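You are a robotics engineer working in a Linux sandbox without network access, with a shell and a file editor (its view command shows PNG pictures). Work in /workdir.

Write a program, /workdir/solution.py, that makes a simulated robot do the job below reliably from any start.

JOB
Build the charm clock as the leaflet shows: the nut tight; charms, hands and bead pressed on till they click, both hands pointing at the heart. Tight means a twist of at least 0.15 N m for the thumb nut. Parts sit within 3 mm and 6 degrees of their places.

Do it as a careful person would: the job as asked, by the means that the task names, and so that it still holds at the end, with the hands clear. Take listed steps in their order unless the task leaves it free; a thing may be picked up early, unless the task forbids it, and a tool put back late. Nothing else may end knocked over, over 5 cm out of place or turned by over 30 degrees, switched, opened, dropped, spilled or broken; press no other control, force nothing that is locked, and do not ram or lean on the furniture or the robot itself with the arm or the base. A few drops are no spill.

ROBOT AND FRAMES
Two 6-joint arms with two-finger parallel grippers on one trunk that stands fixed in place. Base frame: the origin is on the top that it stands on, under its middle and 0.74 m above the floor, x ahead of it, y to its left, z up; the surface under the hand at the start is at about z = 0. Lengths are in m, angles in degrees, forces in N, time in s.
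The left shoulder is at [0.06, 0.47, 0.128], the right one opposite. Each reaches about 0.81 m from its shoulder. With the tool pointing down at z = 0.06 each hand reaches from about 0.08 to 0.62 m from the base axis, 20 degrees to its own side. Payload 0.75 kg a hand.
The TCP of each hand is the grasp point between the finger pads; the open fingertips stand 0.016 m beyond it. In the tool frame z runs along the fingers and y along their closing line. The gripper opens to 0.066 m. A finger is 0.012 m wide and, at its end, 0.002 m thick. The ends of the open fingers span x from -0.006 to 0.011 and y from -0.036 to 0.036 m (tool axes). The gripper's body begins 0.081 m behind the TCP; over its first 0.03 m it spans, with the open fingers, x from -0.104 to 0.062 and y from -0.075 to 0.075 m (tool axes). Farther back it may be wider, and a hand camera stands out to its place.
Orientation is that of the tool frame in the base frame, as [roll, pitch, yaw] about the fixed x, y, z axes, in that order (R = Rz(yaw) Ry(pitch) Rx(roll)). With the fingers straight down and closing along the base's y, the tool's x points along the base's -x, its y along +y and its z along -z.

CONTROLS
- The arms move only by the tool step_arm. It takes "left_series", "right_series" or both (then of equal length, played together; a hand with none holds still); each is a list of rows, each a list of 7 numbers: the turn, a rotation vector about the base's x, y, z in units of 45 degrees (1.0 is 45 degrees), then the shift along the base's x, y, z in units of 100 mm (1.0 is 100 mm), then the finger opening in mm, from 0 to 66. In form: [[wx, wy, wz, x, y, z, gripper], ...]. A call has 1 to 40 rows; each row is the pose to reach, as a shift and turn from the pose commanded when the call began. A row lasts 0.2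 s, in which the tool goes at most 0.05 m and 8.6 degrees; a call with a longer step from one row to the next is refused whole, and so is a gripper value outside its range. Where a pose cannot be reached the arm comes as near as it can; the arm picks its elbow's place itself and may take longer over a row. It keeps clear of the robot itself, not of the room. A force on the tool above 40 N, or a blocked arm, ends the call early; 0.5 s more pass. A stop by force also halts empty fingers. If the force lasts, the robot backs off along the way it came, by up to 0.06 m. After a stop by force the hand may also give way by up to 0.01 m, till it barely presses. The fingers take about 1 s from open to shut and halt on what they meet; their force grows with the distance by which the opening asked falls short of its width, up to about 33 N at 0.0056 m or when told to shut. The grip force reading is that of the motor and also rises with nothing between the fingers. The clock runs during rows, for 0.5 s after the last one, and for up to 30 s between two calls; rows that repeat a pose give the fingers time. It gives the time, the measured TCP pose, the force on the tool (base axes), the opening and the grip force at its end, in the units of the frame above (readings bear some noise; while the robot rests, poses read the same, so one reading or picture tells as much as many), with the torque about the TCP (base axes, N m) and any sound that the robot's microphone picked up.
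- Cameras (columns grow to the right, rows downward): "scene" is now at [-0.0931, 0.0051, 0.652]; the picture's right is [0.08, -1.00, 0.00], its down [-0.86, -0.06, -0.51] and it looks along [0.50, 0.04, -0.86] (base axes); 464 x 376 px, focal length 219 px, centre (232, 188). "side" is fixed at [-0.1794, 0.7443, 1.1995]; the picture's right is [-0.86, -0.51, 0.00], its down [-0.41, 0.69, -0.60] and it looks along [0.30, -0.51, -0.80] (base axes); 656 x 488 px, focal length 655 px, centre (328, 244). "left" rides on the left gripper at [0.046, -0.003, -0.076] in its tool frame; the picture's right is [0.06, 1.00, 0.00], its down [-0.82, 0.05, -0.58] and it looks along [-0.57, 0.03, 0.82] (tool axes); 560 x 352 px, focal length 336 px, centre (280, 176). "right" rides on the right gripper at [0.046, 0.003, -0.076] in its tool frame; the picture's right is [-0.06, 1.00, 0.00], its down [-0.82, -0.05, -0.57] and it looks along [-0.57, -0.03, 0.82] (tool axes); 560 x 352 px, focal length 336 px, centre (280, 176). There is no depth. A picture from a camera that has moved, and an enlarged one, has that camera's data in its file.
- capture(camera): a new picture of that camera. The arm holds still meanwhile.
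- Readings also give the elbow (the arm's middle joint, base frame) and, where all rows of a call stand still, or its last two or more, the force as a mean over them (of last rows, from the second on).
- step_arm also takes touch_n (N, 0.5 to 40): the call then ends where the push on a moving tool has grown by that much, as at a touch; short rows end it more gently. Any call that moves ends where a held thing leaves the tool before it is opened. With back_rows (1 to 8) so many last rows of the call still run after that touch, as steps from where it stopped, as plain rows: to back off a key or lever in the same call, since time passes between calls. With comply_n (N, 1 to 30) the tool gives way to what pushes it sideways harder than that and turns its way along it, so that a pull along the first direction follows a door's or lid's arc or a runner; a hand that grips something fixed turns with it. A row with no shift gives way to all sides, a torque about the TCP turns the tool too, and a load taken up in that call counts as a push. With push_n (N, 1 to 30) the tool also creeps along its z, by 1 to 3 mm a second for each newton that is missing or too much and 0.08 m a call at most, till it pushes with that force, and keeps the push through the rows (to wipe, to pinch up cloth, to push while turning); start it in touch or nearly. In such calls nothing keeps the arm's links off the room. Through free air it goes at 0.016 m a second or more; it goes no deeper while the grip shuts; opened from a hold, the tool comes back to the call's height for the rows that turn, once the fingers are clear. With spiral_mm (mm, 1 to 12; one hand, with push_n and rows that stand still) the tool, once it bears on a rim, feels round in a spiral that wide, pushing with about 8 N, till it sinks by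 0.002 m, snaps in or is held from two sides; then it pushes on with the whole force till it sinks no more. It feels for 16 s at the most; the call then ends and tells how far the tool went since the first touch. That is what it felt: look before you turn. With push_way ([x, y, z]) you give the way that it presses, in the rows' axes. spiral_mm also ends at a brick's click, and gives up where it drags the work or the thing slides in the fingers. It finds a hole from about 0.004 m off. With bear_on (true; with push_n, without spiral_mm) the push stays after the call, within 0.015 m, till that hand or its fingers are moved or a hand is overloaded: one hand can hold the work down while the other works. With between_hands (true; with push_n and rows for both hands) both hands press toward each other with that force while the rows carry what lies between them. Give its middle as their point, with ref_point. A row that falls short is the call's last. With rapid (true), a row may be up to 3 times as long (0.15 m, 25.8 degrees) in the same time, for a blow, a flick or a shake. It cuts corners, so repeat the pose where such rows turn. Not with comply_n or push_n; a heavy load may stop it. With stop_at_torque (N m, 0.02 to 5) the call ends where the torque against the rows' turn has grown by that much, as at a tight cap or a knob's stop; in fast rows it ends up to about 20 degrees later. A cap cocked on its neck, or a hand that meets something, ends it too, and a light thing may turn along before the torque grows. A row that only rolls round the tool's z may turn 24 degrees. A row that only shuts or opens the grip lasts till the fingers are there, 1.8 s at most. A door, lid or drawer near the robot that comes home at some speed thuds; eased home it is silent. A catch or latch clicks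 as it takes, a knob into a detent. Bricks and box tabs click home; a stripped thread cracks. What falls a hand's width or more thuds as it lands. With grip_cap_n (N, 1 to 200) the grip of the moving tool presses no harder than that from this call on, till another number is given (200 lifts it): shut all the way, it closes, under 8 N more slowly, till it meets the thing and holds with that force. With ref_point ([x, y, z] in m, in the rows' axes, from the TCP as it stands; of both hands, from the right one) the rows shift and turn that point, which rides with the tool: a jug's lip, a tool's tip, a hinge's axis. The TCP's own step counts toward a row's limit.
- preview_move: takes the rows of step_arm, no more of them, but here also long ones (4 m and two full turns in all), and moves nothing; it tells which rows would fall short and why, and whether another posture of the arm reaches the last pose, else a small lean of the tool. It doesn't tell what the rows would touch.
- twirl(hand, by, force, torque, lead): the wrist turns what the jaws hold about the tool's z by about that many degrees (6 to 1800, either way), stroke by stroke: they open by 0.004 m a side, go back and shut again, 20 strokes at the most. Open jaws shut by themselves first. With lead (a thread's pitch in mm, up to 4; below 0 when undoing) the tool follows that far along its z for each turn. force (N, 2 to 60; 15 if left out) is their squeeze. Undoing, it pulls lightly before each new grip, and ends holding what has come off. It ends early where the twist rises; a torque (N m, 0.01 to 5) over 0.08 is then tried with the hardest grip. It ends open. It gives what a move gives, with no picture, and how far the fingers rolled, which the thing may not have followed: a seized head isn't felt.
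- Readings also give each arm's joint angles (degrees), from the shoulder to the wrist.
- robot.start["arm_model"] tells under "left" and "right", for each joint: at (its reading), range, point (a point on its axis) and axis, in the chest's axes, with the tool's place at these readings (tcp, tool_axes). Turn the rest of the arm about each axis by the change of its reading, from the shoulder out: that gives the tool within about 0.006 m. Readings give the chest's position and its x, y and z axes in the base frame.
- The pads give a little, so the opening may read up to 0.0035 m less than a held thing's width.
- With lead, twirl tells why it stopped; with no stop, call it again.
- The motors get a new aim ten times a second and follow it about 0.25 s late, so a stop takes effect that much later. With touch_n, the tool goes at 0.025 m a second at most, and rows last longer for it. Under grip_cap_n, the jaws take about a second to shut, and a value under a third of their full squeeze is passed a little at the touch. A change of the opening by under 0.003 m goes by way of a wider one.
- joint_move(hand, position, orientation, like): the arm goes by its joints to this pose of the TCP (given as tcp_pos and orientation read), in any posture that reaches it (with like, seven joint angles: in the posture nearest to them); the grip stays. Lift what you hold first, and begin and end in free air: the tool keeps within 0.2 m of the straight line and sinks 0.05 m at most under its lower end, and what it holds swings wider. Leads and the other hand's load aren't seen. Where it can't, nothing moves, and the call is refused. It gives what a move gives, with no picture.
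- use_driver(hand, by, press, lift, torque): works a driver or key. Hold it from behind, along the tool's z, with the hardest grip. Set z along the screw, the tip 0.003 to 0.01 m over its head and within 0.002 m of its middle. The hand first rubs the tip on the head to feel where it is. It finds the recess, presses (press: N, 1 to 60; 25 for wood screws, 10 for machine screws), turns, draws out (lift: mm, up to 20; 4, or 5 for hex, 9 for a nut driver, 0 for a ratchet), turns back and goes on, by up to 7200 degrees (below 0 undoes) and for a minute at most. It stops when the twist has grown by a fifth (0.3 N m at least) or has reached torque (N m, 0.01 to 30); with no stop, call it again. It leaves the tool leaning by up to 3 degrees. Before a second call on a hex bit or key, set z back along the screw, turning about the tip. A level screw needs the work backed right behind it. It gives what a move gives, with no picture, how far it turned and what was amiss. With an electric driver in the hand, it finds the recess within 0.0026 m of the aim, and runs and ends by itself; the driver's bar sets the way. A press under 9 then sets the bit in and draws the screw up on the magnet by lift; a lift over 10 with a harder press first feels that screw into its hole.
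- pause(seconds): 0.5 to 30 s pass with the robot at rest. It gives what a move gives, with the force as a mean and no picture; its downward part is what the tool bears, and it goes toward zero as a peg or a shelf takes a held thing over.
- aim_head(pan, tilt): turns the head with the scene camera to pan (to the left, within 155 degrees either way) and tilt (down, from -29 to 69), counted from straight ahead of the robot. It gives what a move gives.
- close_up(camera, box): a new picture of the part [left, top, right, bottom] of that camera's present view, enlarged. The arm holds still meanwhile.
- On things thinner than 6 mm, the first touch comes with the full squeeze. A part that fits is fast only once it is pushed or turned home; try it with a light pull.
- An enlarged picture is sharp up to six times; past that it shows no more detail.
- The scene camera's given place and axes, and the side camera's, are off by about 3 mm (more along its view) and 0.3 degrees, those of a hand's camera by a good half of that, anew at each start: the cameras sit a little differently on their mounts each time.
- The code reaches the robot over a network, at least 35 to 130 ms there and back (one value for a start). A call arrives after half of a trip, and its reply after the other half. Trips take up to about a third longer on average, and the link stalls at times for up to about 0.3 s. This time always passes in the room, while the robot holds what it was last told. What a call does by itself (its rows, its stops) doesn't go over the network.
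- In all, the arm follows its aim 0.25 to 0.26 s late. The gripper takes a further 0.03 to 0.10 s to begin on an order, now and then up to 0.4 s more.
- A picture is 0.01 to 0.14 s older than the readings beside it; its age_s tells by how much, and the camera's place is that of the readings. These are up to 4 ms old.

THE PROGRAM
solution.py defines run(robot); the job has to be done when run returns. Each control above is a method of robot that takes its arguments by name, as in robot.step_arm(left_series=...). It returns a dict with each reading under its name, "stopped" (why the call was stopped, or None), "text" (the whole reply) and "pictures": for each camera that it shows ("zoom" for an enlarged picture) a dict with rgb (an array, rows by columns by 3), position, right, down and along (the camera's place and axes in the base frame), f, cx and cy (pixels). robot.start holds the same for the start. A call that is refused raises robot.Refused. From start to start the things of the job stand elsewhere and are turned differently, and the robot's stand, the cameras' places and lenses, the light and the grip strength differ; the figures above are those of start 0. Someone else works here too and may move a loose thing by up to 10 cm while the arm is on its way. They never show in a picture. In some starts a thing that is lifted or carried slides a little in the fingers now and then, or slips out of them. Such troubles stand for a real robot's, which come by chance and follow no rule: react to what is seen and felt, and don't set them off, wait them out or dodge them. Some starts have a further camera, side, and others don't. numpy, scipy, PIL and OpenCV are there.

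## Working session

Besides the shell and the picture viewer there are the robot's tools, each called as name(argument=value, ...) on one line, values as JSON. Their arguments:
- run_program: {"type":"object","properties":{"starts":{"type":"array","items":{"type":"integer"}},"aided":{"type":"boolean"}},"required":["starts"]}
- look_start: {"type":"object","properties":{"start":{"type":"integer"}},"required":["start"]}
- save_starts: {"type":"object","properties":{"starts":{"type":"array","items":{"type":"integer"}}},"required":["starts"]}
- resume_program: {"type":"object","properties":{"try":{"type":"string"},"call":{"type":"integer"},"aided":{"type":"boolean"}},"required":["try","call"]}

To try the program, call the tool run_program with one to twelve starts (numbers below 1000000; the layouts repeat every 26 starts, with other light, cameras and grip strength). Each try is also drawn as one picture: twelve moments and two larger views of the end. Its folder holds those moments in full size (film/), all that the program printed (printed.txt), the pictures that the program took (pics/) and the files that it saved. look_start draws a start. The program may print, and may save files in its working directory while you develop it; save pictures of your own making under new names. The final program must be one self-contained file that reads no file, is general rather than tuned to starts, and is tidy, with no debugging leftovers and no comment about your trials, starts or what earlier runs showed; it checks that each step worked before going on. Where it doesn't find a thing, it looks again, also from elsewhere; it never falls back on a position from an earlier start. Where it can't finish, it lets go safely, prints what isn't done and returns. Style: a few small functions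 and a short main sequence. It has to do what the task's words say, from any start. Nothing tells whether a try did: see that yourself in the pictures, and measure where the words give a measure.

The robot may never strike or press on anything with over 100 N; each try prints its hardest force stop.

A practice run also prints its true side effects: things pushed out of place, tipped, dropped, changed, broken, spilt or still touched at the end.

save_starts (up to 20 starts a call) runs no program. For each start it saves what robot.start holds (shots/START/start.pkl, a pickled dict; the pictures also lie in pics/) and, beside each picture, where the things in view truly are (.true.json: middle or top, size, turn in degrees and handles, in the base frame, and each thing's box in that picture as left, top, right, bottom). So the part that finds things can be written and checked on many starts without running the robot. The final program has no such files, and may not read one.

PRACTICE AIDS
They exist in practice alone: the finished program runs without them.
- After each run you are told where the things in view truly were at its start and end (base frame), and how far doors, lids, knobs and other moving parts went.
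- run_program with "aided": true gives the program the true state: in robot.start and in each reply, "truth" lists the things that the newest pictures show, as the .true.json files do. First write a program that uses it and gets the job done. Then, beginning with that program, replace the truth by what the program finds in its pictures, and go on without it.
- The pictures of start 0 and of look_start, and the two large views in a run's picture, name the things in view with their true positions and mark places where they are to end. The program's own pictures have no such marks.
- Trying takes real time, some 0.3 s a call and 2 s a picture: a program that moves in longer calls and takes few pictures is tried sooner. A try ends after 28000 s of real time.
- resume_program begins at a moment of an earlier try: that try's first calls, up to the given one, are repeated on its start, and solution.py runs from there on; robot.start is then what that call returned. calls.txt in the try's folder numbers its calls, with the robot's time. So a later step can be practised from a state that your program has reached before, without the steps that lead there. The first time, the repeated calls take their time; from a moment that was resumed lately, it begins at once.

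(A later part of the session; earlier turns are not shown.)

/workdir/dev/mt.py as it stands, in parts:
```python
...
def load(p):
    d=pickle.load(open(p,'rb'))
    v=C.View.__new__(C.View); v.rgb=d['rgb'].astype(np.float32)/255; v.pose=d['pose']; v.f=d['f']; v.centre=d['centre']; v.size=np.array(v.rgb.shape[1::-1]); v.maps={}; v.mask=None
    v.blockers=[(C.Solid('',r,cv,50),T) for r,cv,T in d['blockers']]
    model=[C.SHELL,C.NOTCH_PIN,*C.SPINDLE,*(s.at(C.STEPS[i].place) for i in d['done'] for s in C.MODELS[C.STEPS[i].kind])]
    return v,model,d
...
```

```bash
cd /workdir/runs/051_start320 && grep -n "STEP\|!!\|EVENT\|PICK\|find_clock\|TAKE\|SET_DOWN\|survey\|TILTED\|INSPECT" out.txt | cut -c1-200 | sed -n 1,90p
```

```text
5:[4|5s] TAKE_STOCK clicks 0 done 0
6:[8|6s] find_clock [441.8   0.7   1.3] y95.2 t0.0 leaflet [ 580.0 -100.0    0.0] y0.0 t0.0
7:[9|6s] STEP dial real 13s
8:[13|6s] PICK dial left cost 2.4 at [222.2 296.7   7.1] y164.2 t3.0 heading 14 tilt -20 spin 0
63:[65|56s] STEP nut real 90s
64:[74|56s] survey {'nut': [[208, 62]], 'heart': [[194, -426]], 'star': [[295, -275], [208, -202], [509, -172]], 'blue flower': [[251, -26], [376, -150], [317, -208], [427, -285]], 'hour hand': [[244,
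65:[76|56s] PICK nut left cost 4.9 at [208.4  62.1   0.0] y-7.6 t0.0 heading -68 tilt -10 spin 270
205:[202|214s] TAKE_STOCK clicks 0 done 2
207:[206|220s] find_clock [410.3  38.4   0.0] y86.7 t0.0 leaflet [ 580.0 -100.0    0.0] y0.0 t0.0
208:[207|220s] STEP heart at 12 real 300s
209:[216|220s] survey {'heart': [[194, -426]], 'star': [[296, -275], [208, -202], [509, -172]], 'blue flower': [[251, -26], [376, -150], [317, -208], [427, -285]], 'hour hand': [[244, 226]], 'minute h
232:[240|220s] PICK heart right cost 7.3 at [ 194.1 -426.4    0.0] y-43.0 t0.0 heading 0 tilt 12 spin 0
238:[246|240s] !! sight the heart is not where it was
239:[246|240s] !! pick_up the heart is not where it was
240:[246|240s] !! press_fit the heart is not where it was
241:[246|240s] TAKE_STOCK clicks 0 done 2
243:[249|243s] find_clock [410.3  38.4   0.0] y86.7 t0.0 leaflet [ 580.0 -100.0    0.0] y0.0 t0.0
244:[250|243s] STEP heart at 12 real 338s
245:[259|243s] survey {'heart': [[265, -423]], 'star': [[295, -275], [208, -202], [509, -172]], 'blue flower': [[251, -26], [376, -150], [426, -285], [317, -208]], 'hour hand': [[244, 226]], 'minute h
249:[266|266s] INSPECT heart [ 256.0 -424.2    0.2] y-34.2 t0.8 [('heart charm', -130.0, 0)]
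250:[270|266s] PICK heart right cost 5.6 at [ 256.0 -424.2    0.2] y-34.2 t0.0 heading 9 tilt 0 spin 0
259:[278|282s] SET_DOWN heart [200.0  25.0   0.0] y45.0 t0.0
260:[279|285s] EVENT None stopped in row 11 (right hand): the held thing left the tool; the commanded pose is now the measured one
262:[279|285s] !! set_down the heart slipped out
263:[279|285s] !! press_fit the heart slipped out
264:[279|285s] TAKE_STOCK clicks 0 done 2
269:[284|289s] find_clock [410.3  38.4   0.0] y86.7 t0.0 leaflet [ 580.0 -100.0    0.0] y0.0 t0.0
270:[285|289s] STEP heart at 12 real 395s
271:[294|289s] survey {'heart': [[276, -421]], 'star': [[296, -275], [208, -202], [510, -173]], 'blue flower': [[251, -26], [376, -150], [427, -285], [317, -208]], 'hour hand': [[244, 226]], 'minute h
275:[301|312s] INSPECT heart [ 267.7 -422.4    0.0] y-33.5 t0.3 [('heart charm', -130.0, 0)]
276:[305|312s] PICK heart right cost 5.5 at [ 267.7 -422.4    0.0] y-33.5 t0.0 heading 9 tilt 0 spin 0
286:[314|329s] SET_DOWN heart [200.0  25.0   0.0] y45.0 t0.0
300:[326|345s] PICK heart left cost 0.5 at [199.8  25.9   0.0] y44.7 t0.0 heading -92 tilt 0 spin 0
337:[354|378s] !! see_clock the clock is not where it was
338:[354|378s] !! press_fit the clock is not where it was
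339:[354|378s] TAKE_STOCK clicks 0 done 2
340:[355|384s] EVENT pop None
342:[355|384s] !! park the arm was stopped
343:[355|384s] !! find_clock the arm was stopped
344:[355|384s] !! take_stock the arm was stopped
345:[355|384s] TAKE_STOCK clicks -1 done 2
346:[357|384s] find_clock [386.6 107.9   0.0] y94.3 t0.0 leaflet [ 580.0 -100.0    0.0] y0.0 t0.0
347:[367|384s] survey {'star': [[296, -275], [208, -202], [509, -172]], 'blue flower': [[251, -26], [375, -150], [427, -285], [317, -208]], 'hour hand': [[244, 226]], 'minute hand': [[317, 197]], 'bea
348:[367|384s] SET_DOWN heart [200.0  25.0   0.0] y60.0 t0.0
364:[379|408s] STEP heart at 12 real 563s
368:[385|416s] INSPECT heart [202.7  27.4   0.4] y55.8 t1.5 [('heart charm', -39.0, 0)]
369:[387|416s] PICK heart left cost 0.5 at [202.7  27.4   0.4] y55.8 t0.0 heading -81 tilt 0 spin 0
404:[414|442s] TAKE_STOCK clicks 0 done 3
406:[417|445s] find_clock [386.7 107.3   0.0] y94.0 t0.0 leaflet [ 580.0 -100.0    0.0] y0.0 t0.0
407:[419|445s] STEP heart at 12 real 622s
408:[429|445s] survey {'heart': [[387, 182]], 'star': [[295, -275], [208, -202], [509, -172]], 'blue flower': [[251, -26], [376, -150], [317, -208], [426, -285]], 'hour hand': [[244, 226]], 'minute ha
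409:[431|445s] PICK heart left cost 0.9 at [387.4 182.1  30.0] y93.6 t0.0 heading -43 tilt 0 spin 0
418:[440|461s] EVENT pop None
420:[440|461s] !! press_fit the arm was stopped
421:[440|461s] TAKE_STOCK clicks -1 done 2
423:[443|465s] find_clock [383.3 110.2   0.0] y94.1 t0.0 leaflet [ 580.0 -100.0    0.0] y0.0 t0.0
424:[453|465s] survey {'star': [[296, -275], [208, -202], [509, -172]], 'blue flower': [[251, -26], [375, -150], [427, -285], [317, -208]], 'hour hand': [[244, 226]], 'minute hand': [[317, 197]], 'bea
425:[453|465s] SET_DOWN heart [350.0 325.0  -0.0] y120.0 t0.0
443:[467|486s] STEP heart at 12 real 682s
447:[473|494s] INSPECT heart [350.3 323.6   0.8] y117.0 t3.1 [('heart charm', 22.0, 0)]
448:[475|494s] PICK heart left cost 0.5 at [350.3 323.6   0.8] y117.0 t0.0 heading 27 tilt 0 spin 0
506:[518|549s] TAKE_STOCK clicks 0 done 3
508:[521|552s] find_clock [383.3 114.7   0.0] y95.6 t0.0 leaflet [ 580.0 -100.0    0.0] y0.0 t0.0
509:[523|552s] STEP heart at 12 real 782s
510:[534|552s] survey {'heart': [[381, 189]], 'star': [[296, -275], [208, -202], [509, -172]], 'blue flower': [[251, -26], [375, -150], [317, -208], [426, -285]], 'hour hand': [[244, 226]], 'minute ha
511:[536|552s] PICK heart left cost 0.9 at [381.1 189.3  30.0] y95.9 t0.0 heading 6 tilt 0 spin 0
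538:[562|580s] !! pick_up the heart is not between the fingers
539:[562|580s] !! press_fit the heart is not between the fingers
540:[562|580s] TAKE_STOCK clicks 0 done 2
545:[567|584s] find_clock [382.5 125.8   0.0] y95.8 t0.0 leaflet [ 580.0 -100.0    0.0] y0.0 t0.0
546:[568|584s] STEP heart at 12 real 828s
547:[583|584s] survey {'heart': [[380, 200]], 'star': [[296, -275], [509, -172], [208, -202]], 'blue flower': [[251, -26], [376, -150], [426, -285], [317, -208]], 'hour hand': [[245, 226]], 'minute ha
551:[589|600s] INSPECT heart [368.9 200.9  30.2] y101.1 t0.9 [('heart charm', 6.0, 6)]
552:[593|600s] PICK heart left cost 32.4 at [368.9 200.9  30.2] y101.1 t0.0 heading -169 tilt 0 spin 0
571:[612|621s] EVENT pop None
573:[612|621s] !! press_fit the arm was stopped
574:[612|621s] TAKE_STOCK clicks -1 done 2
576:[616|626s] find_clock [381.6 127.7   0.0] y96.5 t0.0 leaflet [ 580.0 -100.0    0.0] y0.0 t0.0
577:[631|626s] survey {'star': [[296, -275], [208, -202], [509, -172]], 'blue flower': [[251, -26], [426, -285], [376, -150], [317, -208]], 'hour hand': [[244, 226]], 'minute hand': [], 'bead': [[475,
578:[631|626s] SET_DOWN heart [325.0 325.0   0.0] y-120.0 t0.0
596:[645|649s] STEP heart at 12 real 950s
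600:[651|656s] INSPECT heart [324.1 324.3   0.6] y-119.7 t3.3 [('heart charm', 145.0, 0)]
601:[653|656s] PICK heart left cost 0.9 at [324.1 324.3   0.6] y-119.7 t0.0 heading 60 tilt 0 spin 0
```

View /workdir/runs/051_start320/film.png

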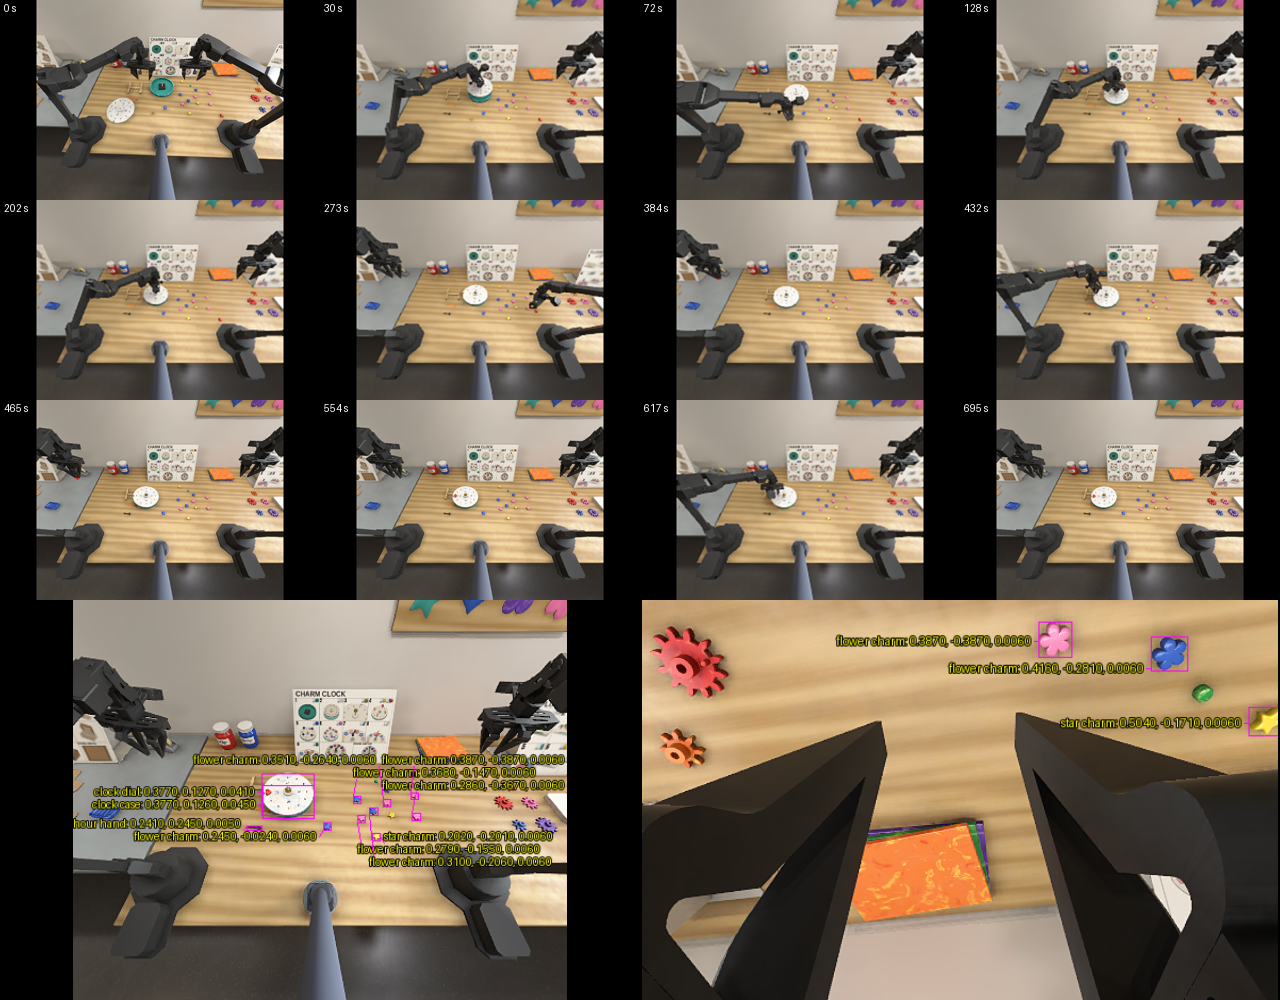

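```bash
cd /workdir/runs/051_start320 && sed -n 306,345p out.txt | cut -c1-190; python3 - <<'EOF'
import pickle
L=pickle.load(open('log.pkl','rb'))
for e in L:
    r=e[3]
    if 326<e[0]<700 and (r.get('heard') or any(w in r.get('text','') for w in ('snap','click','pop'))): print(e[0],e[1],r.get('heard'),'|',r.get('stopped'))
for e in L:
    if e[0] in range(340,356) and e[1]=='step_arm': print(e[0],{k:v for k,v in e[2].items() if 'series' not in k},[l for l in e[3]['text'].split('\n') if not l.startswith(('right_','left_','chest','head'))][:5])
EOF
```

```text
[332|352s]    l cmd[ -1.7   0.4 -12.1]1° got[ 1.5 -1.6 -8.0] z27.2 F[-0.3 -0.9  1.9] Tz-0.04 w36.3 
[333|353s]    l cmd[-3.2  2.0 -4.9]0° got[-2.9  1.9 -5.6] z21.6 F[-0.3 -0.5  1.0] Tz0.03 w36.3 
[334|353s]  sight heart [206.5  22.9   2.2] y43.9 t0.8 d [ 0.3  0.0 -0.1] share 0.99
[335|354s]    l cmd[0.0 0.0 0.0]0° got[-0.5  0.5 -0.4] z21.1 F[ 0.8 -1.2  6.3] Tz-0.02 w21.5 
[336|355s]    l cmd[0.0 0.0 5.4]0° got[-0.5  1.4  0.1] z21.2 F[-0.8  0.6  1.3] Tz-0.01 w21.5 
[337|358s]    l cmd[210.5  90.5  78.0]43° got[209.8  90.5  79.7] z100.9 F[-3.3  3.3 -1.4] Tz-0.03 w21.5 
[338|358s]  held heart [ 2.6 -3.0 19.9] d [-0.7 -0.0  0.7] [ 0.3 -0.2  0.7] share 1.00 
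[338|358s]  clock [413.1  39.9   0.7] y91.9 t0.0 d [2.8 1.5 0.7] lean [ 0.4 -0.1  0.0] share 0.96
[339|360s]    l cmd[ -3.8   2.5 -33.2]6° got[ -3.3   1.1 -28.9] z71.2 F[ 0.5 -0.6  1.9] Tz-0.01 w21.5 
[340|360s]    l cmd[-0.5  1.3 -7.1]0° got[-0.8  0.8 -6.2] z65.0 F[ 1.0 -0.8  1.7] Tz0.01 w21.5 
[341|361s]    l cmd[ 0.3  0.5 -3.4]0° got[-0.3  0.1 -3.6] z61.4 F[0.5 0.2 1.4] Tz0.01 w21.5 
[342|361s]  held heart [ 2.5 -3.1 20.0] d [-0.1 -0.0  0.2] [-0.4 -0.0  0.3] share 0.97 
[342|361s]  follow [413.2  40.4   1.0] y91.8 t0.0 d [0.1 0.5 0.2] share 0.93
[342|361s]  lower from [  0.6   0.9 -10.1] [0.2 0.9 0.3]
[343|362s]    l cmd[ 0.4  0.5 -3.5]0° got[ 0.2 -0.6 -3.0] z58.1 F[ 0.3 -1.0  1.9] Tz0.03 w21.5 
[344|363s]    l cmd[ 0.3  0.9 -3.5]0° got[ 0.5  1.2 -3.2] z54.9 F[ 0.6 -0.9  1.3] Tz0.00 w21.5 
[345|364s]    l cmd[-0.0  0.2 -3.5]0° got[-0.2  0.1 -2.8] z52.1 F[0.2 0.5 3.9] Tz-0.02 w21.5 
[346|365s]    l cmd[ 0.1  0.1 -3.5]0° got[-0.1  0.2 -1.1] z51.0 F[-0.8  0.1 13.5] Tz0.05 w21.5 
[346|365s]  lowered to [ 0.3 -0.0 -0.0] [0.3 0.8 0.3] F14
[347|373s] SPIRAL None it sank and bears again, or is held from two sides; the comm
[347|373s]  lower from [ 1.7 -2.1 -0.1] [1.5 1.6 0.7]
[348|374s]    l cmd[ 1.0 -1.3 -3.5]0° got[0.0 0.0 0.0] z51.1 F[-2.1  3.5  3.9] Tz0.09 w21.5 
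[349|374s]    l cmd[ 1.0 -1.3 -3.5]0° got[0.0 0.0 0.0] z51.1 F[-6.6  7.3  6.6] Tz0.05 w21.5 
[350|375s]    l cmd[ 0.0  0.0 -3.5]0° got[ 0.5 -0.4 -0.2] z50.9 F[-7.7  7.7 13.2] Tz0.05 w21.5 
[351|376s]    l cmd[ 0.0  0.0 -3.5]0° got[ 1.0 -1.0 -0.2] z50.7 F[-8.0  9.0 16.0] Tz0.04 w21.4 
[351|376s]  lowered to [ 0.2 -0.7  0.3] [1.9 2.0 0.6] F16
[352|377s]    l cmd[ 0.0  0.0 12.2]0° got[0.1 0.0 0.1] z50.8 F[-4.0  3.7 -0.6] Tz0.07 w21.4 
[353|378s]    l cmd[ 0.1 -0.7 50.2]3° got[ 0.2 -0.2 43.9] z94.7 F[-2.9  3.2 -5.2] Tz0.02 w21.4 
[354|378s]  held heart [ 3.0 -2.5 20.1] d [0.5 0.6 0.1] [-0.1  0.1 -0.1] share 0.91 
[354|378s]  match 0.24
[354|378s]  match 0.83
[354|378s] !! see_clock the clock is not where it was
[354|378s] !! press_fit the clock is not where it was
[354|378s] TAKE_STOCK clicks 0 done 2
[355|384s] EVENT pop None
[355|384s]    l cmd[-85.4 354.5 184.3]44° got[-81.6 348.9 188.0] z283.7 F[ 0.3 -0.1 -1.6] Tz0.02 w21.4 pop
[355|384s] !! park the arm was stopped
[355|384s] !! find_clock the arm was stopped
[355|384s] !! take_stock the arm was stopped
[355|384s] TAKE_STOCK clicks -1 done 2
355 step_arm pop | None
409 step_arm snap | None
440 step_arm pop | None
512 step_arm snap | None
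612 step_arm pop | None
678 step_arm snap | stopped in row 3 (left hand): it sank and bears again, or is held from two sides; the commanded pose is now the measured one
340 {} ['t: 360.5', "left joints allow a turn about the tool's z of: [170.0, -170.0]"]
341 {} ['t: 361.2', "left joints allow a turn about the tool's z of: [170.0, -170.0]"]
343 {} ['t: 362.3', "left joints allow a turn about the tool's z of: [170.0, -170.0]"]
344 {} ['t: 363.1', "left joints allow a turn about the tool's z of: [170.0, -170.0]"]
345 {} ['t: 363.9', "left joints allow a turn about the tool's z of: [170.0, -170.0]"]
346 {} ['t: 364.6', "left joints allow a turn about the tool's z of: [170.0, -170.0]"]
347 {'push_n': 12, 'push_way': [0, 0, -1], 'spiral_mm': 3} ['t: 372.7', "left joints allow a turn about the tool's z of: [170.0, -170.0]", 'the left tool went since the first touch: [-0.0015, 0.0023, -0.0001]', 'stopped in row 3 (left hand): it sank and bears again, or is held from two sides; the commanded pose is now the measured one']
348 {} ['t: 373.5', "left joints allow a turn about the tool's z of: [170.0, -170.0]"]
349 {} ['t: 374.3', "left joints allow a turn about the tool's z of: [170.0, -170.0]"]
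350 {} ['t: 375.1', "left joints allow a turn about the tool's z of: [170.0, -170.0]"]
351 {} ['t: 375.9', "left joints allow a turn about the tool's z of: [170.0, -170.0]"]
352 {} ['t: 376.6', "left joints allow a turn about the tool's z of: [170.0, -170.0]"]
353 {} ['t: 378.1', "left joints allow a turn about the tool's z of: [170.0, -170.0]"]
355 {} ['t: 384.1', "left joints allow a turn about the tool's z of: [170.0, -170.0]", 'heard: pop']
```

```bash
cd /workdir && cat > dev/unheard.py <<'EOF'
import glob,pickle,collections,re,sys
c=collections.Counter(); tot=0
for d in sorted(glob.glob('/workdir/runs/0[2-9]*')):
    try: L=pickle.load(open(d+'/log.pkl','rb')); O=open(d+'/out.txt').read().split('\n')
    except Exception: continue
    for e in L:
        h=e[3].get('heard')
        if h: c[(e[1],str(h))]+=1
    # presses near the seat that were not followed by a snap
    step=None
    for i,l in enumerate(O):
        m=re.search(r'STEP (.*) real',l)
        if m: step=m.group(1)
        if 'SET_DOWN' in l: step=None
        m=re.search(r'\[(\d+)\|.*lowered to \[ *(\S+) +(\S+) +(\S+?) *\].* F(-?\d+)',l)
        if m and step and step not in('dial','nut'):
            tot+=1
            if 'snap' not in O[i-1] and abs(float(m.group(4)))<2.5:
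                nxt=[x[:60] for x in O[i+1:i+14] if re.search('SPIRAL|snap|pop|!!',x)][:2]
                print(d[14:],step,l[:70],'||',nxt)
print(tot,c)
EOF
python3 dev/unheard.py | cut -c1-260
```

```text
027_start112 heart at 12 [688|534s]  lowered to [-1.9 -0.9 -0.4] [1.8 2.1 0.7] F22 || []
027_start112 heart at 12 [705|547s]  lowered to [-1.8 -0.7  0.6] [ 1.0  1.9 -1.3] F22 || ['[706|548s] !! press_fit the heart at 12 did not click']
027_start112 heart at 12 [758|599s]  lowered to [-3.4  5.5 -1.1] [ 1.6  1.9 -1.1] F20 || []
027_start112 heart at 12 [779|615s]  lowered to [-1.3  8.4  2.0] [ 3.2  2.7 -0.3] F26 || []
027_start112 heart at 12 [795|626s]  lowered to [-1.6 -0.5 -0.8] [ 0.4  0.3 -0.7] F22 || ['[796|627s] !! press_fit the heart at 12 did not click']
027_start112 heart at 12 [844|677s]  lowered to [-4.6  3.1 -1.5] [ 1.4  1.7 -0.6] F20 || []
027_start112 heart at 12 [888|711s]  lowered to [-2.6  8.8  0.3] [3.0 3.0 0.1] F23 || ['[891|713s] !! press_fit the heart at 12 did not click']
027_start122 heart at 12 [388|442s]  lowered to [-1.7 -9.2  1.0] [-4.5  1.2  0.1] F20 || ['[395|448s] !! see_held the heart sits badly between the fing', '[395|448s] !! press_fit the heart sits badly between the fin']
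027_start55 star at 3 [269|272s]  lowered to [-0.6 -1.9 -0.2] [-1.3  0.2 -0.6] F21 || ['[272|274s] !! see_clock the clock is not where it was', '[272|274s] !! see_clock the clock is not where it was']
028_start130 minute hand [608|626s]  lowered to [-0.4 -0.8 -2.1] [ 0.5  0.3 -1.0] F14 || []
028_start133 bead [771|716s]  lowered to [-0.7 -1.6 -2.4] [-1.2  0.6 -0.2] F14 || []
028_start133 bead [788|734s]  lowered to [-0.7 -4.0 -1.1] [-3.3  1.0 -0.2] F17 || []
028_start140 bead [648|703s]  lowered to [ 3.2 -4.0 -0.2] [-2.3  0.8 -0.3] F16 || []
036_start163 blue flower at 10 [554|600s]  lowered to [ 0.1 -0.1  0.1] [ 1.4  0.4 -0.5] F12 || ['[555|606s] SPIRAL None it sank and bears again, or is held f']
036_start163 blue flower at 10 [565|615s]  lowered to [0.0 0.6 0.6] [ 0.5  0.0 -0.2] F14 || ['[566|623s] SPIRAL None it sank and bears again, or is held f']
036_start164 bead [720|678s]  lowered to [-0.8 -0.2 -2.2] [-0.2  0.4  0.0] F8 || ['[721|683s] SPIRAL snap  it sank and bears again, or is held ']
036_start175 star at 3 [256|274s]  lowered to [ 0.3  0.9 -0.1] [-0.7  0.3 -0.2] F10 || ['[257|280s] SPIRAL None  it sank and bears again, or is held ']
036_start175 star at 9 [373|389s]  lowered to [ 0.3 -1.1  0.6] [-0.4 -0.0 -0.2] F12 || ['[374|390s] SPIRAL snap  it sank and bears again, or is held ']
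036_start175 hour hand [837|732s]  lowered to [-0.0  0.2 -0.3] [ 0.6  0.0 -0.2] F9 || ['[838|748s] SPIRAL None ', '[845|754s] !! see_held the hour hand has turned between the ']
036_start175 hour hand [898|810s]  lowered to [0.1 0.1 0.0] [ 0.6  0.4 -0.8] F13 || ['[899|827s] SPIRAL None ']
036_start175 hour hand [917|842s]  lowered to [-0.2  0.0 -0.1] [0.5 0.0 0.7] F12 || ['[918|858s] SPIRAL None ']
036_start175 hour hand [936|873s]  lowered to [-0.1  0.1 -0.4] [0.4 0.7 0.0] F9 || ['[937|890s] SPIRAL None ', '[938|891s] !! press_fit the hour hand did not click']
036_start175 hour hand [987|941s]  lowered to [0.2 0.1 0.7] [0.7 0.3 0.0] F7 || ['[988|958s] SPIRAL None ']
036_start175 hour hand [1008|973s]  lowered to [0.2 0.5 1.0] [ 1.2  1.0 -0.1] F16 || ['[1009|990s] SPIRAL None ']
036_start175 hour hand [1025|1002s]  lowered to [-0.1  0.1  1.0] [0.1 0.2 0.1] F8 || ['[1026|1019s] SPIRAL None ', '[1027|1020s] !! press_fit the hour hand did not click']
036_start175 hour hand [1077|1068s]  lowered to [-0.1  0.2 -0.3] [ 0.5  0.2 -0.4] F9 || ['[1078|1085s] SPIRAL None ']
036_start175 hour hand [1096|1099s]  lowered to [ 0.0 -0.2 -0.4] [ 0.4  0.5 -0.4] F13 || ['[1097|1116s] SPIRAL None ']
036_start175 hour hand [1114|1130s]  lowered to [ 0.1 -0.0 -0.5] [ 0.6  0.3 -0.0] F10 || ['[1115|1147s] SPIRAL None ', '[1116|1148s] !! press_fit the hour hand did not click']
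036_start175 hour hand [1167|1195s]  lowered to [-0.1  0.0  0.1] [ 0.3  0.4 -0.1] F10 || ['[1168|1212s] SPIRAL None ']
036_start175 hour hand [1188|1227s]  lowered to [0.0 0.4 0.0] [1.0 1.0 0.2] F16 || ['[1189|1244s] SPIRAL None ']
036_start175 hour hand [1206|1257s]  lowered to [-0.5  0.0 -0.3] [ 0.5  0.9 -0.1] F16 || ['[1207|1274s] SPIRAL None ', '[1208|1275s] !! press_fit the hour hand did not click']
036_start175 hour hand [1272|1349s]  lowered to [-0.4 -0.2  2.0] [ 1.0  1.1 -0.7] F14 || ['[1273|1366s] SPIRAL None ']
036_start175 hour hand [1290|1379s]  lowered to [-0.9  0.3  2.0] [ 0.7  0.6 -0.2] F12 || ['[1291|1396s] SPIRAL None ', '[1292|1396s] !! press_fit the hour hand did not click']
036_start180 star at 3 [256|293s]  lowered to [ 0.1 -0.5 -0.7] [ 0.8  0.2 -0.4] F12 || ['[257|300s] SPIRAL None it sank and bears again, or is held f']
046_start267 star at 9 [317|358s]  lowered to [-0.4 -0.4  0.5] [-0.6  0.2 -0.5] F10 || ['[318|364s] SPIRAL None  it sank and bears again, or is held ']
046_start271 blue flower at 10 [915|1018s]  lowered to [-0.7 -0.3  1.4] [1.2 0.5 0.2] F9 || ['[916|1020s] SPIRAL None it sank and bears again, or is held ']
046_start271 blue flower at 10 [930|1031s]  lowered to [-0.4 -0.6  1.0] [1.9 1.0 0.8] F9 || ['[931|1034s] SPIRAL None it sank and bears again, or is held ']
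046_start274 bead [1037|1202s]  lowered to [-0.3 -0.6 -1.0] [-1.4  0.6  0.1] F9 || ['[1038|1219s] SPIRAL None ']
046_start274 bead [1053|1230s]  lowered to [-0.4 -0.9 -1.4] [0.1 0.1 0.5] F12 || ['[1054|1247s] SPIRAL None ', '[1055|1248s] !! press_fit the bead did not click']
046_start278 star at 6 [242|278s]  lowered to [ 0.2  1.6 -2.4] [ 0.7  0.1 -0.0] F21 || ['[243|284s] SPIRAL snap it sank and bears again, or is held f']
046_start278 blue flower at 7 [339|381s]  lowered to [-0.3  0.3  1.0] [0.2 0.2 0.0] F18 || ['[340|382s] SPIRAL None it sank and bears again, or is held f']
046_start278 blue flower at 7 [351|392s]  lowered to [-0.2  0.0  1.7] [ 0.7  0.1 -0.0] F14 || ['[352|394s] SPIRAL None it sank and bears again, or is held f']
046_start278 blue flower at 7 [363|404s]  lowered to [-0.1  0.1  1.0] [ 0.5  0.1 -0.2] F23 || ['[364|406s] SPIRAL None it sank and bears again, or is held f', '[365|407s] !! press_fit the blue flower at 7 did not click']
046_start278 pink flower at 2 [505|570s]  lowered to [-0.7 -0.0 -0.2] [0.6 0.2 0.0] F10 || ['[506|578s] SPIRAL snap it sank and bears again, or is held f']
046_start284 star at 3 [295|314s]  lowered to [-0.0  0.0  0.2] [ 1.0  0.1 -0.0] F15 || ['[296|316s] SPIRAL None it sank and bears again, or is held f']
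046_start284 star at 3 [306|324s]  lowered to [0.0 0.1 0.3] [ 0.8 -0.4 -0.3] F14 || ['[307|327s] SPIRAL None it sank and bears again, or is held f']
046_start284 star at 3 [317|335s]  lowered to [-0.2  1.0  0.2] [ 0.5  0.0 -0.2] F14 || ['[318|352s] SPIRAL None ', '[319|353s] !! press_fit the star at 3 did not click']
048_start316 blue flower at 4 [397|437s]  lowered to [ 1.1  0.3 -0.6] [-0.7  0.2  0.9] F12 || ['[398|444s] SPIRAL None  it sank and bears again, or is held ']
048_start316 blue flower at 4 [402|448s]  lowered to [ 0.5  0.4 -0.7] [-1.9  0.9  0.5] F16 || []
048_start316 blue flower at 7 [488|528s]  lowered to [ 0.7 -1.0  1.0] [-0.3  0.3  0.5] F12 || ['[489|533s] SPIRAL None  it sank and bears again, or is held ', '[491|534s]    r cmd[ 0.0  0.0 -3.5]0° got[0.0 0.0 0.0] z48.6']
048_start320 blue flower at 1 [463|490s]  lowered to [ 1.4 -1.8  2.1] [ 1.2  2.0 -0.1] F15 || []
050_start320 star at 3 [514|559s]  lowered to [-1.1  0.7  1.2] [0.1 0.2 0.4] F7 || ['[515|561s] SPIRAL snap it sank and bears again, or is held f']
051_start312 heart at 12 [231|246s]  lowered to [ 0.1 -0.5  0.3] [-0.4  0.8 -1.2] F10 || ['[232|248s] SPIRAL snap  it sank and bears again, or is held ']
051_start320 heart at 12 [677|686s]  lowered to [-0.7 -0.6 -0.4] [0.4 0.8 0.7] F7 || ['[678|687s] SPIRAL snap it sank and bears again, or is held f']
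051_start321 blue flower at 1 [455|460s]  lowered to [0.0 0.3 0.4] [-0.9  0.7 -0.1] F13 || ['[456|461s] SPIRAL None  it sank and bears again, or is held ']
051_start321 blue flower at 1 [459|464s]  lowered to [-0.2 -0.0  0.2] [-1.2  1.1 -0.1] F15 || []
051_start332 star at 9 [396|424s]  lowered to [-0.7 -0.2  0.6] [-0.5 -0.7 -1.8] F8 || ['[397|426s] SPIRAL snap  it sank and bears again, or is held ']
888 Counter({('step_arm', 'snap'): 865, ('step_arm', 'pop'): 127, ('step_arm', 'thud'): 15, ('step_arm', 'pop, pop'): 1})
```

```bash
cd /workdir && cat > dev/unheard2.py <<'EOF'
import re,sys
for d,n in [('036_start163',554),('036_start175',256),('036_start175',837),('036_start180',256),('046_start267',317),('046_start271',915),('046_start274',1037),('046_start278',339),('046_start284',295),('048_start316',397),('048_start316',488),('051_start321',455)]:
    O=open(f'/workdir/runs/{d}/out.txt').read().split('\n')
    print('==',d)
    k=0
    for l in O:
        m=re.match(r'\[(\d+)\|',l)
        if m and n-3<=int(m.group(1))<=n+28 and re.search(r'snap|pop|SPIRAL|lowered|!!|DONE|release|AIMED|clock',l):
            print('  ',l[:130]); k+=1
            if 'DONE' in l or k>9: break
EOF
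python3 dev/unheard2.py
```

```text
== 036_start163
   [554|600s]  lowered to [ 0.1 -0.1  0.1] [ 1.4  0.4 -0.5] F12
   [555|606s] SPIRAL None it sank and bears again, or is held from two sides; the comm
   [557|607s]  clock [269.1 116.4   1.8] y-156.0 t0.0 d [-0.1 -0.1 -0.1] lean [0.3 1.2 0.0] share 0.92
   [565|615s]  lowered to [0.0 0.6 0.6] [ 0.5  0.0 -0.2] F14
   [566|623s] SPIRAL None it sank and bears again, or is held from two sides; the comm
   [568|625s]  clock [269.1 115.8   1.9] y-155.4 t0.0 d [ 0.0 -1.0 -0.3] lean [0.4 1.2 0.0] share 0.93
   [576|632s]    l cmd[ 0.1  0.6 -3.5]0° got[ 0.3  0.3 -0.9] z47.6 F[-0.2  1.4 10.8] Tz-0.02 w26.5 snap
   [576|632s]  lowered to [-0.1  0.7  0.4] [ 0.4 -0.2 -0.4] F11
   [578|635s] EVENT pop None
   [578|635s]    l cmd[0.0 0.0 0.0]0° got[0.1 0.0 0.2] z47.8 F[-0.7 -0.3  0.2] Tz0.00 w33.6 pop
== 036_start175
   [256|274s]  lowered to [ 0.3  0.9 -0.1] [-0.7  0.3 -0.2] F10
   [257|280s] SPIRAL None  it sank and bears again, or is held from two sides; the com
   [259|282s]  clock [269.5  12.7   3.3] y-3.9 t0.0 d [ 0.0 -2.0  0.9] lean [ 0.5 -2.9  0.0] share 1.00
   [271|291s]  lowered to [-0.9 -1.3 -5.8] [-2.0  1.0 -0.3] F14
   [272|297s] SPIRAL None  it sank and bears again, or is held from two sides; the com
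   [274|298s]  clock [269.3  11.3   2.7] y-4.0 t0.0 d [ 0.4 -1.7  0.7] lean [ 0.4 -2.8  0.0] share 1.00
   [282|305s]    r cmd[ 0.1  0.4 -3.5]0° got[-0.3  0.1 -1.6] z48.0 F[-0.7 -0.6  4.1] Tz0.02 w24.1 snap
   [282|305s]  lowered to [ 0.5  0.6 -0.0] [-0.3  0.2 -0.7] F4
   [283|307s] EVENT pop None
   [283|307s]    r cmd[0.0 0.0 0.0]0° got[0.2 0.2 0.1] z48.1 F[ 0.1 -0.8  0.0] Tz-0.02 w31.2 pop
== 036_start175
   [837|732s]  lowered to [-0.0  0.2 -0.3] [ 0.6  0.0 -0.2] F9
   [838|748s] SPIRAL None 
   [841|751s]  clock [254.8  18.2   2.9] y-5.0 t0.0 d [-2.5  5.8  0.1] lean [0.9 0.6 0.0] share 0.97
   [845|754s] !! see_held the hour hand has turned between the fingers
   [845|754s] !! press_fit the hour hand has turned between the fingers
   [848|760s] find_clock [255.1  20.0   0.0] y-4.4 t0.0 leaflet [ 455.0 -130.0    0.0] y0.0 t0.0
   [864|775s]  lowered to [ 0.4  0.1 -1.7] [ 0.6 -0.1  0.3] F5
   [865|777s]  release roll -11.7
== 036_start180
   [256|293s]  lowered to [ 0.1 -0.5 -0.7] [ 0.8  0.2 -0.4] F12
   [257|300s] SPIRAL None it sank and bears again, or is held from two sides; the comm
   [259|301s]  clock [301.9  80.4   0.7] y178.4 t0.0 d [-0.7  1.9  0.5] lean [-0.6  0.4  0.0] share 1.00
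   [267|309s]    l cmd[-0.2  0.3 -3.5]0° got[-0.2  0.2 -3.2] z47.4 F[-0.4  0.6  2.6] Tz0.01 w24.2 snap
   [267|309s]  lowered to [-0.2  0.4 -1.0] [ 0.3  0.0 -0.1] F3
   [268|311s] EVENT pop None
   [268|311s]    l cmd[0.0 0.0 0.0]0° got[ 0.5  1.1 -0.2] z47.2 F[-0.7  0.4  1.5] Tz-0.01 w31.2 pop
   [268|311s]  release roll 48.0
   [269|312s] DONE star at 3
== 046_start267
   [317|358s]  lowered to [-0.4 -0.4  0.5] [-0.6  0.2 -0.5] F10
   [318|364s] SPIRAL None  it sank and bears again, or is held from two sides; the com
   [320|366s]  clock [266.7 115.4   2.0] y-157.4 t0.0 d [-0.5 -0.7  0.6] lean [-1.9  0.6  0.0] share 1.00
   [330|374s]    r cmd[-0.3 -0.1 -3.5]0° got[ 0.2  0.4 -2.1] z48.9 F[-0.4  0.4  2.8] Tz0.01 w24.5 snap
   [330|374s]  lowered to [-0.7 -0.6  0.2] [-0.8 -0.3 -1.0] F3
   [333|377s] EVENT pop None
   [333|377s]    r cmd[0.0 0.0 0.0]0° got[ 2.9 -1.9 -0.1] z48.4 F[ 0.5 -2.0  3.8] Tz0.05 w31.3 pop
   [333|377s]  release roll -9.2
   [334|378s] !! press_fit the star at 9 popped off again
   [337|382s] find_clock [266.5 110.8   0.0] y-154.4 t0.0 leaflet [575.0 -90.0   0.0] y-2.0 t0.0
== 046_start271
   [915|1018s]  lowered to [-0.7 -0.3  1.4] [1.2 0.5 0.2] F9
   [916|1020s] SPIRAL None it sank and bears again, or is held from two sides; the comm
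   [919|1022s]  clock [327.0 -15.5   2.9] y-3.9 t0.0 d [-0.3  0.7 -0.3] lean [1.8 2.2 0.0] share 1.00
   [930|1031s]  lowered to [-0.4 -0.6  1.0] [1.9 1.0 0.8] F9
   [931|1034s] SPIRAL None it sank and bears again, or is held from two sides; the comm
   [933|1036s]  clock [327.0 -15.4   3.1] y-3.6 t0.0 d [-0.4  0.4  0.0] lean [1.6 2.3 0.0] share 1.00
   [942|1043s]    l cmd[ 0.0  0.0 -3.5]0° got[ 0.0  0.0 -0.1] z49.5 F[-3.7  4.1 12.6] Tz0.01 w26.5 snap
   [942|1043s]  lowered to [-0.3 -0.5  1.3] [0.7 0.6 0.3] F13
== 046_start274
   [1037|1202s]  lowered to [-0.3 -0.6 -1.0] [-1.4  0.6  0.1] F9
   [1038|1219s] SPIRAL None 
   [1041|1221s]  clock [253.6   4.1  -1.9] y-4.1 t0.0 d [0.2 3.4 0.8] lean [ 1.4 -0.9  0.0] share 0.97
   [1053|1230s]  lowered to [-0.4 -0.9 -1.4] [0.1 0.1 0.5] F12
   [1054|1247s] SPIRAL None 
   [1055|1248s] !! press_fit the bead did not click
   [1058|1254s] find_clock [242.1   9.9   0.0] y-1.5 t0.0 leaflet [475.0 -80.0   0.0] y0.0 t0.0
== 046_start278
   [339|381s]  lowered to [-0.3  0.3  1.0] [0.2 0.2 0.0] F18
   [340|382s] SPIRAL None it sank and bears again, or is held from two sides; the comm
   [343|385s]  clock [177.2 235.0   2.0] y-67.7 t0.0 d [0.9 1.3 0.5] lean [-2.4 -2.6  0.0] share 0.98
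   [351|392s]  lowered to [-0.2  0.0  1.7] [ 0.7  0.1 -0.0] F14
   [352|394s] SPIRAL None it sank and bears again, or is held from two sides; the comm
   [355|397s]  clock [177.3 236.0   2.0] y-67.3 t0.0 d [0.9 1.5 0.0] lean [-2.4 -2.5  0.0] share 0.97
   [363|404s]  lowered to [-0.1  0.1  1.0] [ 0.5  0.1 -0.2] F23
   [364|406s] SPIRAL None it sank and bears again, or is held from two sides; the comm
   [365|407s] !! press_fit the blue flower at 7 did not click
== 046_start284
   [295|314s]  lowered to [-0.0  0.0  0.2] [ 1.0  0.1 -0.0] F15
   [296|316s] SPIRAL None it sank and bears again, or is held from two sides; the comm
   [298|317s]  clock [303.5  82.6   2.2] y177.3 t0.0 d [0.3 0.4 0.5] lean [-0.3  0.3  0.0] share 0.97
   [306|324s]  lowered to [0.0 0.1 0.3] [ 0.8 -0.4 -0.3] F14
   [307|327s] SPIRAL None it sank and bears again, or is held from two sides; the comm
   [309|329s]  clock [302.9  83.3   2.5] y177.7 t0.0 d [-0.3  1.0  1.0] lean [-0.4  0.4  0.0] share 0.96
   [317|335s]  lowered to [-0.2  1.0  0.2] [ 0.5  0.0 -0.2] F14
   [318|352s] SPIRAL None 
   [319|353s] !! press_fit the star at 3 did not click
   [322|357s] find_clock [298.3  94.5   0.0] y-179.9 t0.0 leaflet [525.0 -30.0   0.0] y0.0 t0.0
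== 048_start316
   [397|437s]  lowered to [ 1.1  0.3 -0.6] [-0.7  0.2  0.9] F12
   [398|444s] SPIRAL None  it sank and bears again, or is held from two sides; the com
   [402|448s]  lowered to [ 0.5  0.4 -0.7] [-1.9  0.9  0.5] F16
   [405|450s]  clock [327.9  24.3   0.3] y7.8 t0.0 d [-0.2  0.5  0.6] lean [-2.1 -0.2  0.0] share 0.99
   [413|456s]    r cmd[ 0.6  0.1 -3.5]0° got[ 0.0 -0.2 -2.7] z47.6 F[-0.5 -0.9  4.3] Tz0.00 w26.5 snap
   [413|456s]  lowered to [ 1.1  0.4 -0.5] [-0.9  0.7  0.8] F4
   [416|459s] EVENT pop None
   [416|459s]    r cmd[0.0 0.0 0.0]0° got[0.1 0.1 0.2] z47.3 F[-1.2 -1.0  0.7] Tz-0.02 w33.4 pop
   [416|459s]  release roll 91.2
   [417|461s] !! press_fit the blue flower at 4 popped off again
== 048_start316
   [488|528s]  lowered to [ 0.7 -1.0  1.0] [-0.3  0.3  0.5] F12
   [489|533s] SPIRAL None  it sank and bears again, or is held from two sides; the com
   [491|534s]    r cmd[ 0.0  0.0 -3.5]0° got[0.0 0.0 0.0] z48.6 F[-1.2 -3.6 11.3] Tz-0.03 w26.6 snap
   [491|534s]  lowered to [ 0.6 -1.8  0.9] [-0.8  0.3  0.5] F11
   [492|535s] EVENT pop None
   [492|535s]    r cmd[0.0 0.0 4.5]0° got[0.0 0.0 0.1] z48.7 F[0.2 0.2 4.0] Tz0.02 w26.6 pop
   [493|536s]  release roll 12.8
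   [494|537s] !! press_fit the blue flower at 7 popped off again
   [497|541s] find_clock [326.2  27.4   0.0] y9.7 t0.0 leaflet [ 550.0 -110.0    0.0] y4.0 t0.0
   [514|558s]    l cmd[0.0 0.0 0.0]0° got[ 0.4  0.5 -1.6] z42.9 F[ 1.2 -1.7  4.5] Tz0.02 w26.4 snap
== 051_start321
   [455|460s]  lowered to [0.0 0.3 0.4] [-0.9  0.7 -0.1] F13
   [456|461s] SPIRAL None  it sank and bears again, or is held from two sides; the com
   [459|464s]  lowered to [-0.2 -0.0  0.2] [-1.2  1.1 -0.1] F15
   [462|466s]  clock [332.5 -52.3   1.2] y-0.7 t0.0 d [-0.3 -0.7  0.7] lean [2.2 2.2 0.0] share 0.88
   [474|476s]    r cmd[ 0.1  0.1 -3.5]0° got[-0.3 -0.4 -0.4] z46.4 F[-4.3 -3.8 10.2] Tz0.01 w26.5 snap
   [474|476s]  lowered to [ 0.5  0.5 -0.1] [-1.4  1.3 -0.2] F10
   [476|478s]  release roll 21.5
   [478|480s]  clock [333.2 -52.2  -0.1] y-0.4 t0.0 d [ 0.6 -0.3 -0.3] lean [1.8 2.0 0.0] share 0.93
   [479|480s] AIMED blue flower -0.1 share 0.98 aim 0.2 true [0]
   [479|480s] DONE blue flower at 1
```

```bash
cd /workdir/runs/051_start321 && awk '/STEP hour hand/{f=1} f' out.txt | grep -n "STEP\|!! \(press\|take\)\|EVENT\|PICK\|TAKE\|SET_DOWN\|survey\|INSPECT\|snap\|AIMED\|ASKEW\|TWIST\|INPLACE\|DONE\|SPIRAL" | cut -c1-170
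```

```text
1:[618|612s] STEP hour hand real 838s
3:[621|617s] PICK hour hand right cost 7.4 at [217.3 147.0   0.0] y67.3 t0.0 heading 67 tilt -20 spin 0
13:[630|627s] ASKEW hour hand -10
28:[641|643s] SPIRAL snap  it sank and bears again, or is held from two sides; the com
34:[646|646s] AIMED hour hand -11.4 share 0.91 aim -10.4 true [-11]
35:[646|646s] TWIST hour hand
49:[660|659s] EVENT pop None
51:[660|659s] TWISTED True
52:[660|659s] !! press_fit the hour hand was -11 degrees askew
53:[660|659s] TAKE_STOCK clicks 8 done 10
56:[671|664s] survey {'minute hand': [[340, 270]], 'bead': [[494, -62]]}
57:[671|664s] SET_DOWN hour hand [175.0  25.0   0.0] y90.0 t0.0
72:[683|686s] INPLACE? hour hand
73:[683|686s] STEP hour hand real 993s
77:[687|696s] INSPECT hour hand [178.3   0.2   0.8] y70.0 t1.0 [('hour hand', -27.0, 0)]
79:[690|702s] PICK hour hand right cost 4.2 at [178.3   0.2   0.8] y70.0 t0.0 heading 70 tilt 0 spin 0
108:[716|729s]    r cmd[-0.1 -0.1 -3.5]0° got[-0.2 -0.1 -2.9] z66.8 F[ 0.6 -1.4  3.0] Tz-0.03 w14.8 snap
116:[722|733s] AIMED hour hand -0.0 share 0.88 aim 0.0 true [0]
117:[722|733s] DONE hour hand
118:[722|733s] STEP minute hand real 1101s
120:[725|738s] PICK minute hand left cost 6.5 at [339.7 270.0   0.0] y54.7 t0.0 heading 35 tilt -20 spin 0
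130:[734|746s] ASKEW minute hand -10
151:[751|763s]    l cmd[-0.1 -0.4 -3.5]0° got[ 0.4 -0.4 -1.2] z82.7 F[-1.0  2.4  6.9] Tz0.03 w14.1 snap
159:[757|767s] AIMED minute hand -11.0 share 0.97 aim -10.8 true []
160:[757|767s] TWIST minute hand
173:[770|778s] EVENT pop, pop None
176:[770|778s] !! press_fit another part popped off
177:[770|778s] TAKE_STOCK clicks 8 done 11
183:[777|783s] STEP hour hand real 1209s
194:[834|833s] !! survey no loose hour hand was found
195:[834|833s] !! press_fit no loose hour hand was found
196:[834|833s] TAKE_STOCK clicks 8 done 10
198:[838|834s] STEP hour hand real 1300s
205:[898|917s] survey {'hour hand': [[462, -157]], 'minute hand': [[353, -65]], 'bead': [[495, -62]]}
211:[903|930s] !! press_fit the hour hand is not where it was
212:[903|930s] TAKE_STOCK clicks 8 done 10
215:[908|937s] STEP hour hand real 1504s
222:[970|1022s] survey {'hour hand': [[421, 1]], 'minute hand': [[353, -65]], 'bead': [[496, -62]]}
227:[974|1032s] !! press_fit the hour hand is not where it was
228:[974|1032s] TAKE_STOCK clicks 8 done 10
231:[979|1039s] STEP hour hand real 1684s
238:[1038|1121s] survey {'hour hand': [[425, -1]], 'minute hand': [[353, -65]], 'bead': [[494, -62]]}
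241:[1042|1134s]    r cmd[-52.6  42.4  -1.9]90° got[-50.8  42.1  14.8] z71.7 F[-4.3 -6.8 25.6] Tz-0.11 w66.1 snap
243:[1042|1134s] !! press_fit the arm was stopped
244:[1042|1134s] TAKE_STOCK clicks 9 done 10
249:[1049|1141s] INPLACE? minute hand
250:[1049|1141s] STEP minute hand real 1840s
254:[1053|1150s] INSPECT minute hand [327.2 -55.9  59.7] y-8.5 t1.4 [('clock case', -91.0, 0), ('clock dial', -92.0, 0), ('thumb nut', -171.0, 0), ('hour hand', -85.0, 0)
255:[1057|1150s] PICK minute hand right cost 12.9 at [327.2 -55.9  59.7] y-8.5 t0.0 heading -49 tilt -28 spin 0
281:[1079|1184s] SPIRAL snap  it sank and bears again, or is held from two sides; the com
287:[1084|1187s] AIMED minute hand -1.7 share 0.92 aim 0.6 true []
288:[1084|1187s] DONE minute hand
289:[1084|1187s] STEP bead real 1900s
291:[1092|1190s] survey {'bead': [[495, -62]]}
292:[1094|1190s] PICK bead right cost 5.0 at [495.5 -62.1   0.0] y-3.8 t0.0 heading 56 tilt -10 spin 15
317:[1118|1217s]    r cmd[ 0.1 -0.1 -3.5]0° got[ 0.0  0.4 -2.0] z87.4 F[-0.5 -0.2  5.9] Tz-0.01 w14.7 snap
324:[1122|1221s] DONE bead
325:[1122|1221s] TAKE_STOCK clicks 11 done 13
```

```bash
cd /workdir && cat > /tmp/q.py <<'EOF'
import glob,re
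n=0
for d in sorted(glob.glob('/workdir/runs/0[3-5]*')):
    try: O=open(d+'/out.txt').read().split('\n')
    except Exception: continue
    for i,l in enumerate(O):
        if '!! press_fit' in l and ('popped' in l):
            ev=[]
            for x in O[i+1:]:
                if re.search(r'(snap|pop)\b',x) and ('cmd' in x or 'SPIRAL' in x): ev.append('snap' if 'snap' in x else 'pop')
                if 'INPLACE' in x: ev.append('inplace')
                if '!! press_fit' in x: ev.append(x.split('press_fit')[1][:40])
                if 'DONE' in x: break
            print(d[14:],l.split('press_fit')[1],ev[:6])
EOF
python3 /tmp/q.py | cut -c1-200
```

```text
046_start267  the star at 9 popped off again ['inplace', 'snap', 'pop', ' the arm was stopped', 'inplace', 'snap']
046_start267  the blue flower at 4 popped off again ['inplace', 'snap']
046_start267  the blue flower at 7 popped off again ['inplace', 'snap']
046_start274  the star at 6 popped off again ['inplace', 'snap']
046_start276  the pink flower at 11 popped off again ['inplace', 'snap', 'pop', ' the arm was stopped', 'inplace', 'snap']
046_start278  the hour hand popped off again ['inplace', 'snap']
048_start316  the blue flower at 4 popped off again ['inplace', 'snap']
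048_start316  the blue flower at 7 popped off again ['inplace', 'snap']
048_start317  the blue flower at 10 popped off again ['inplace', 'snap']
048_start334  the pink flower at 5 popped off again ['inplace', 'snap']
051_start321  the blue flower at 4 popped off again ['inplace', 'snap']
051_start321  another part popped off [' no loose hour hand was found', ' the hour hand is not where it was', ' the hour hand is not where it was', 'snap', ' the arm was stopped', 'inplace']
```

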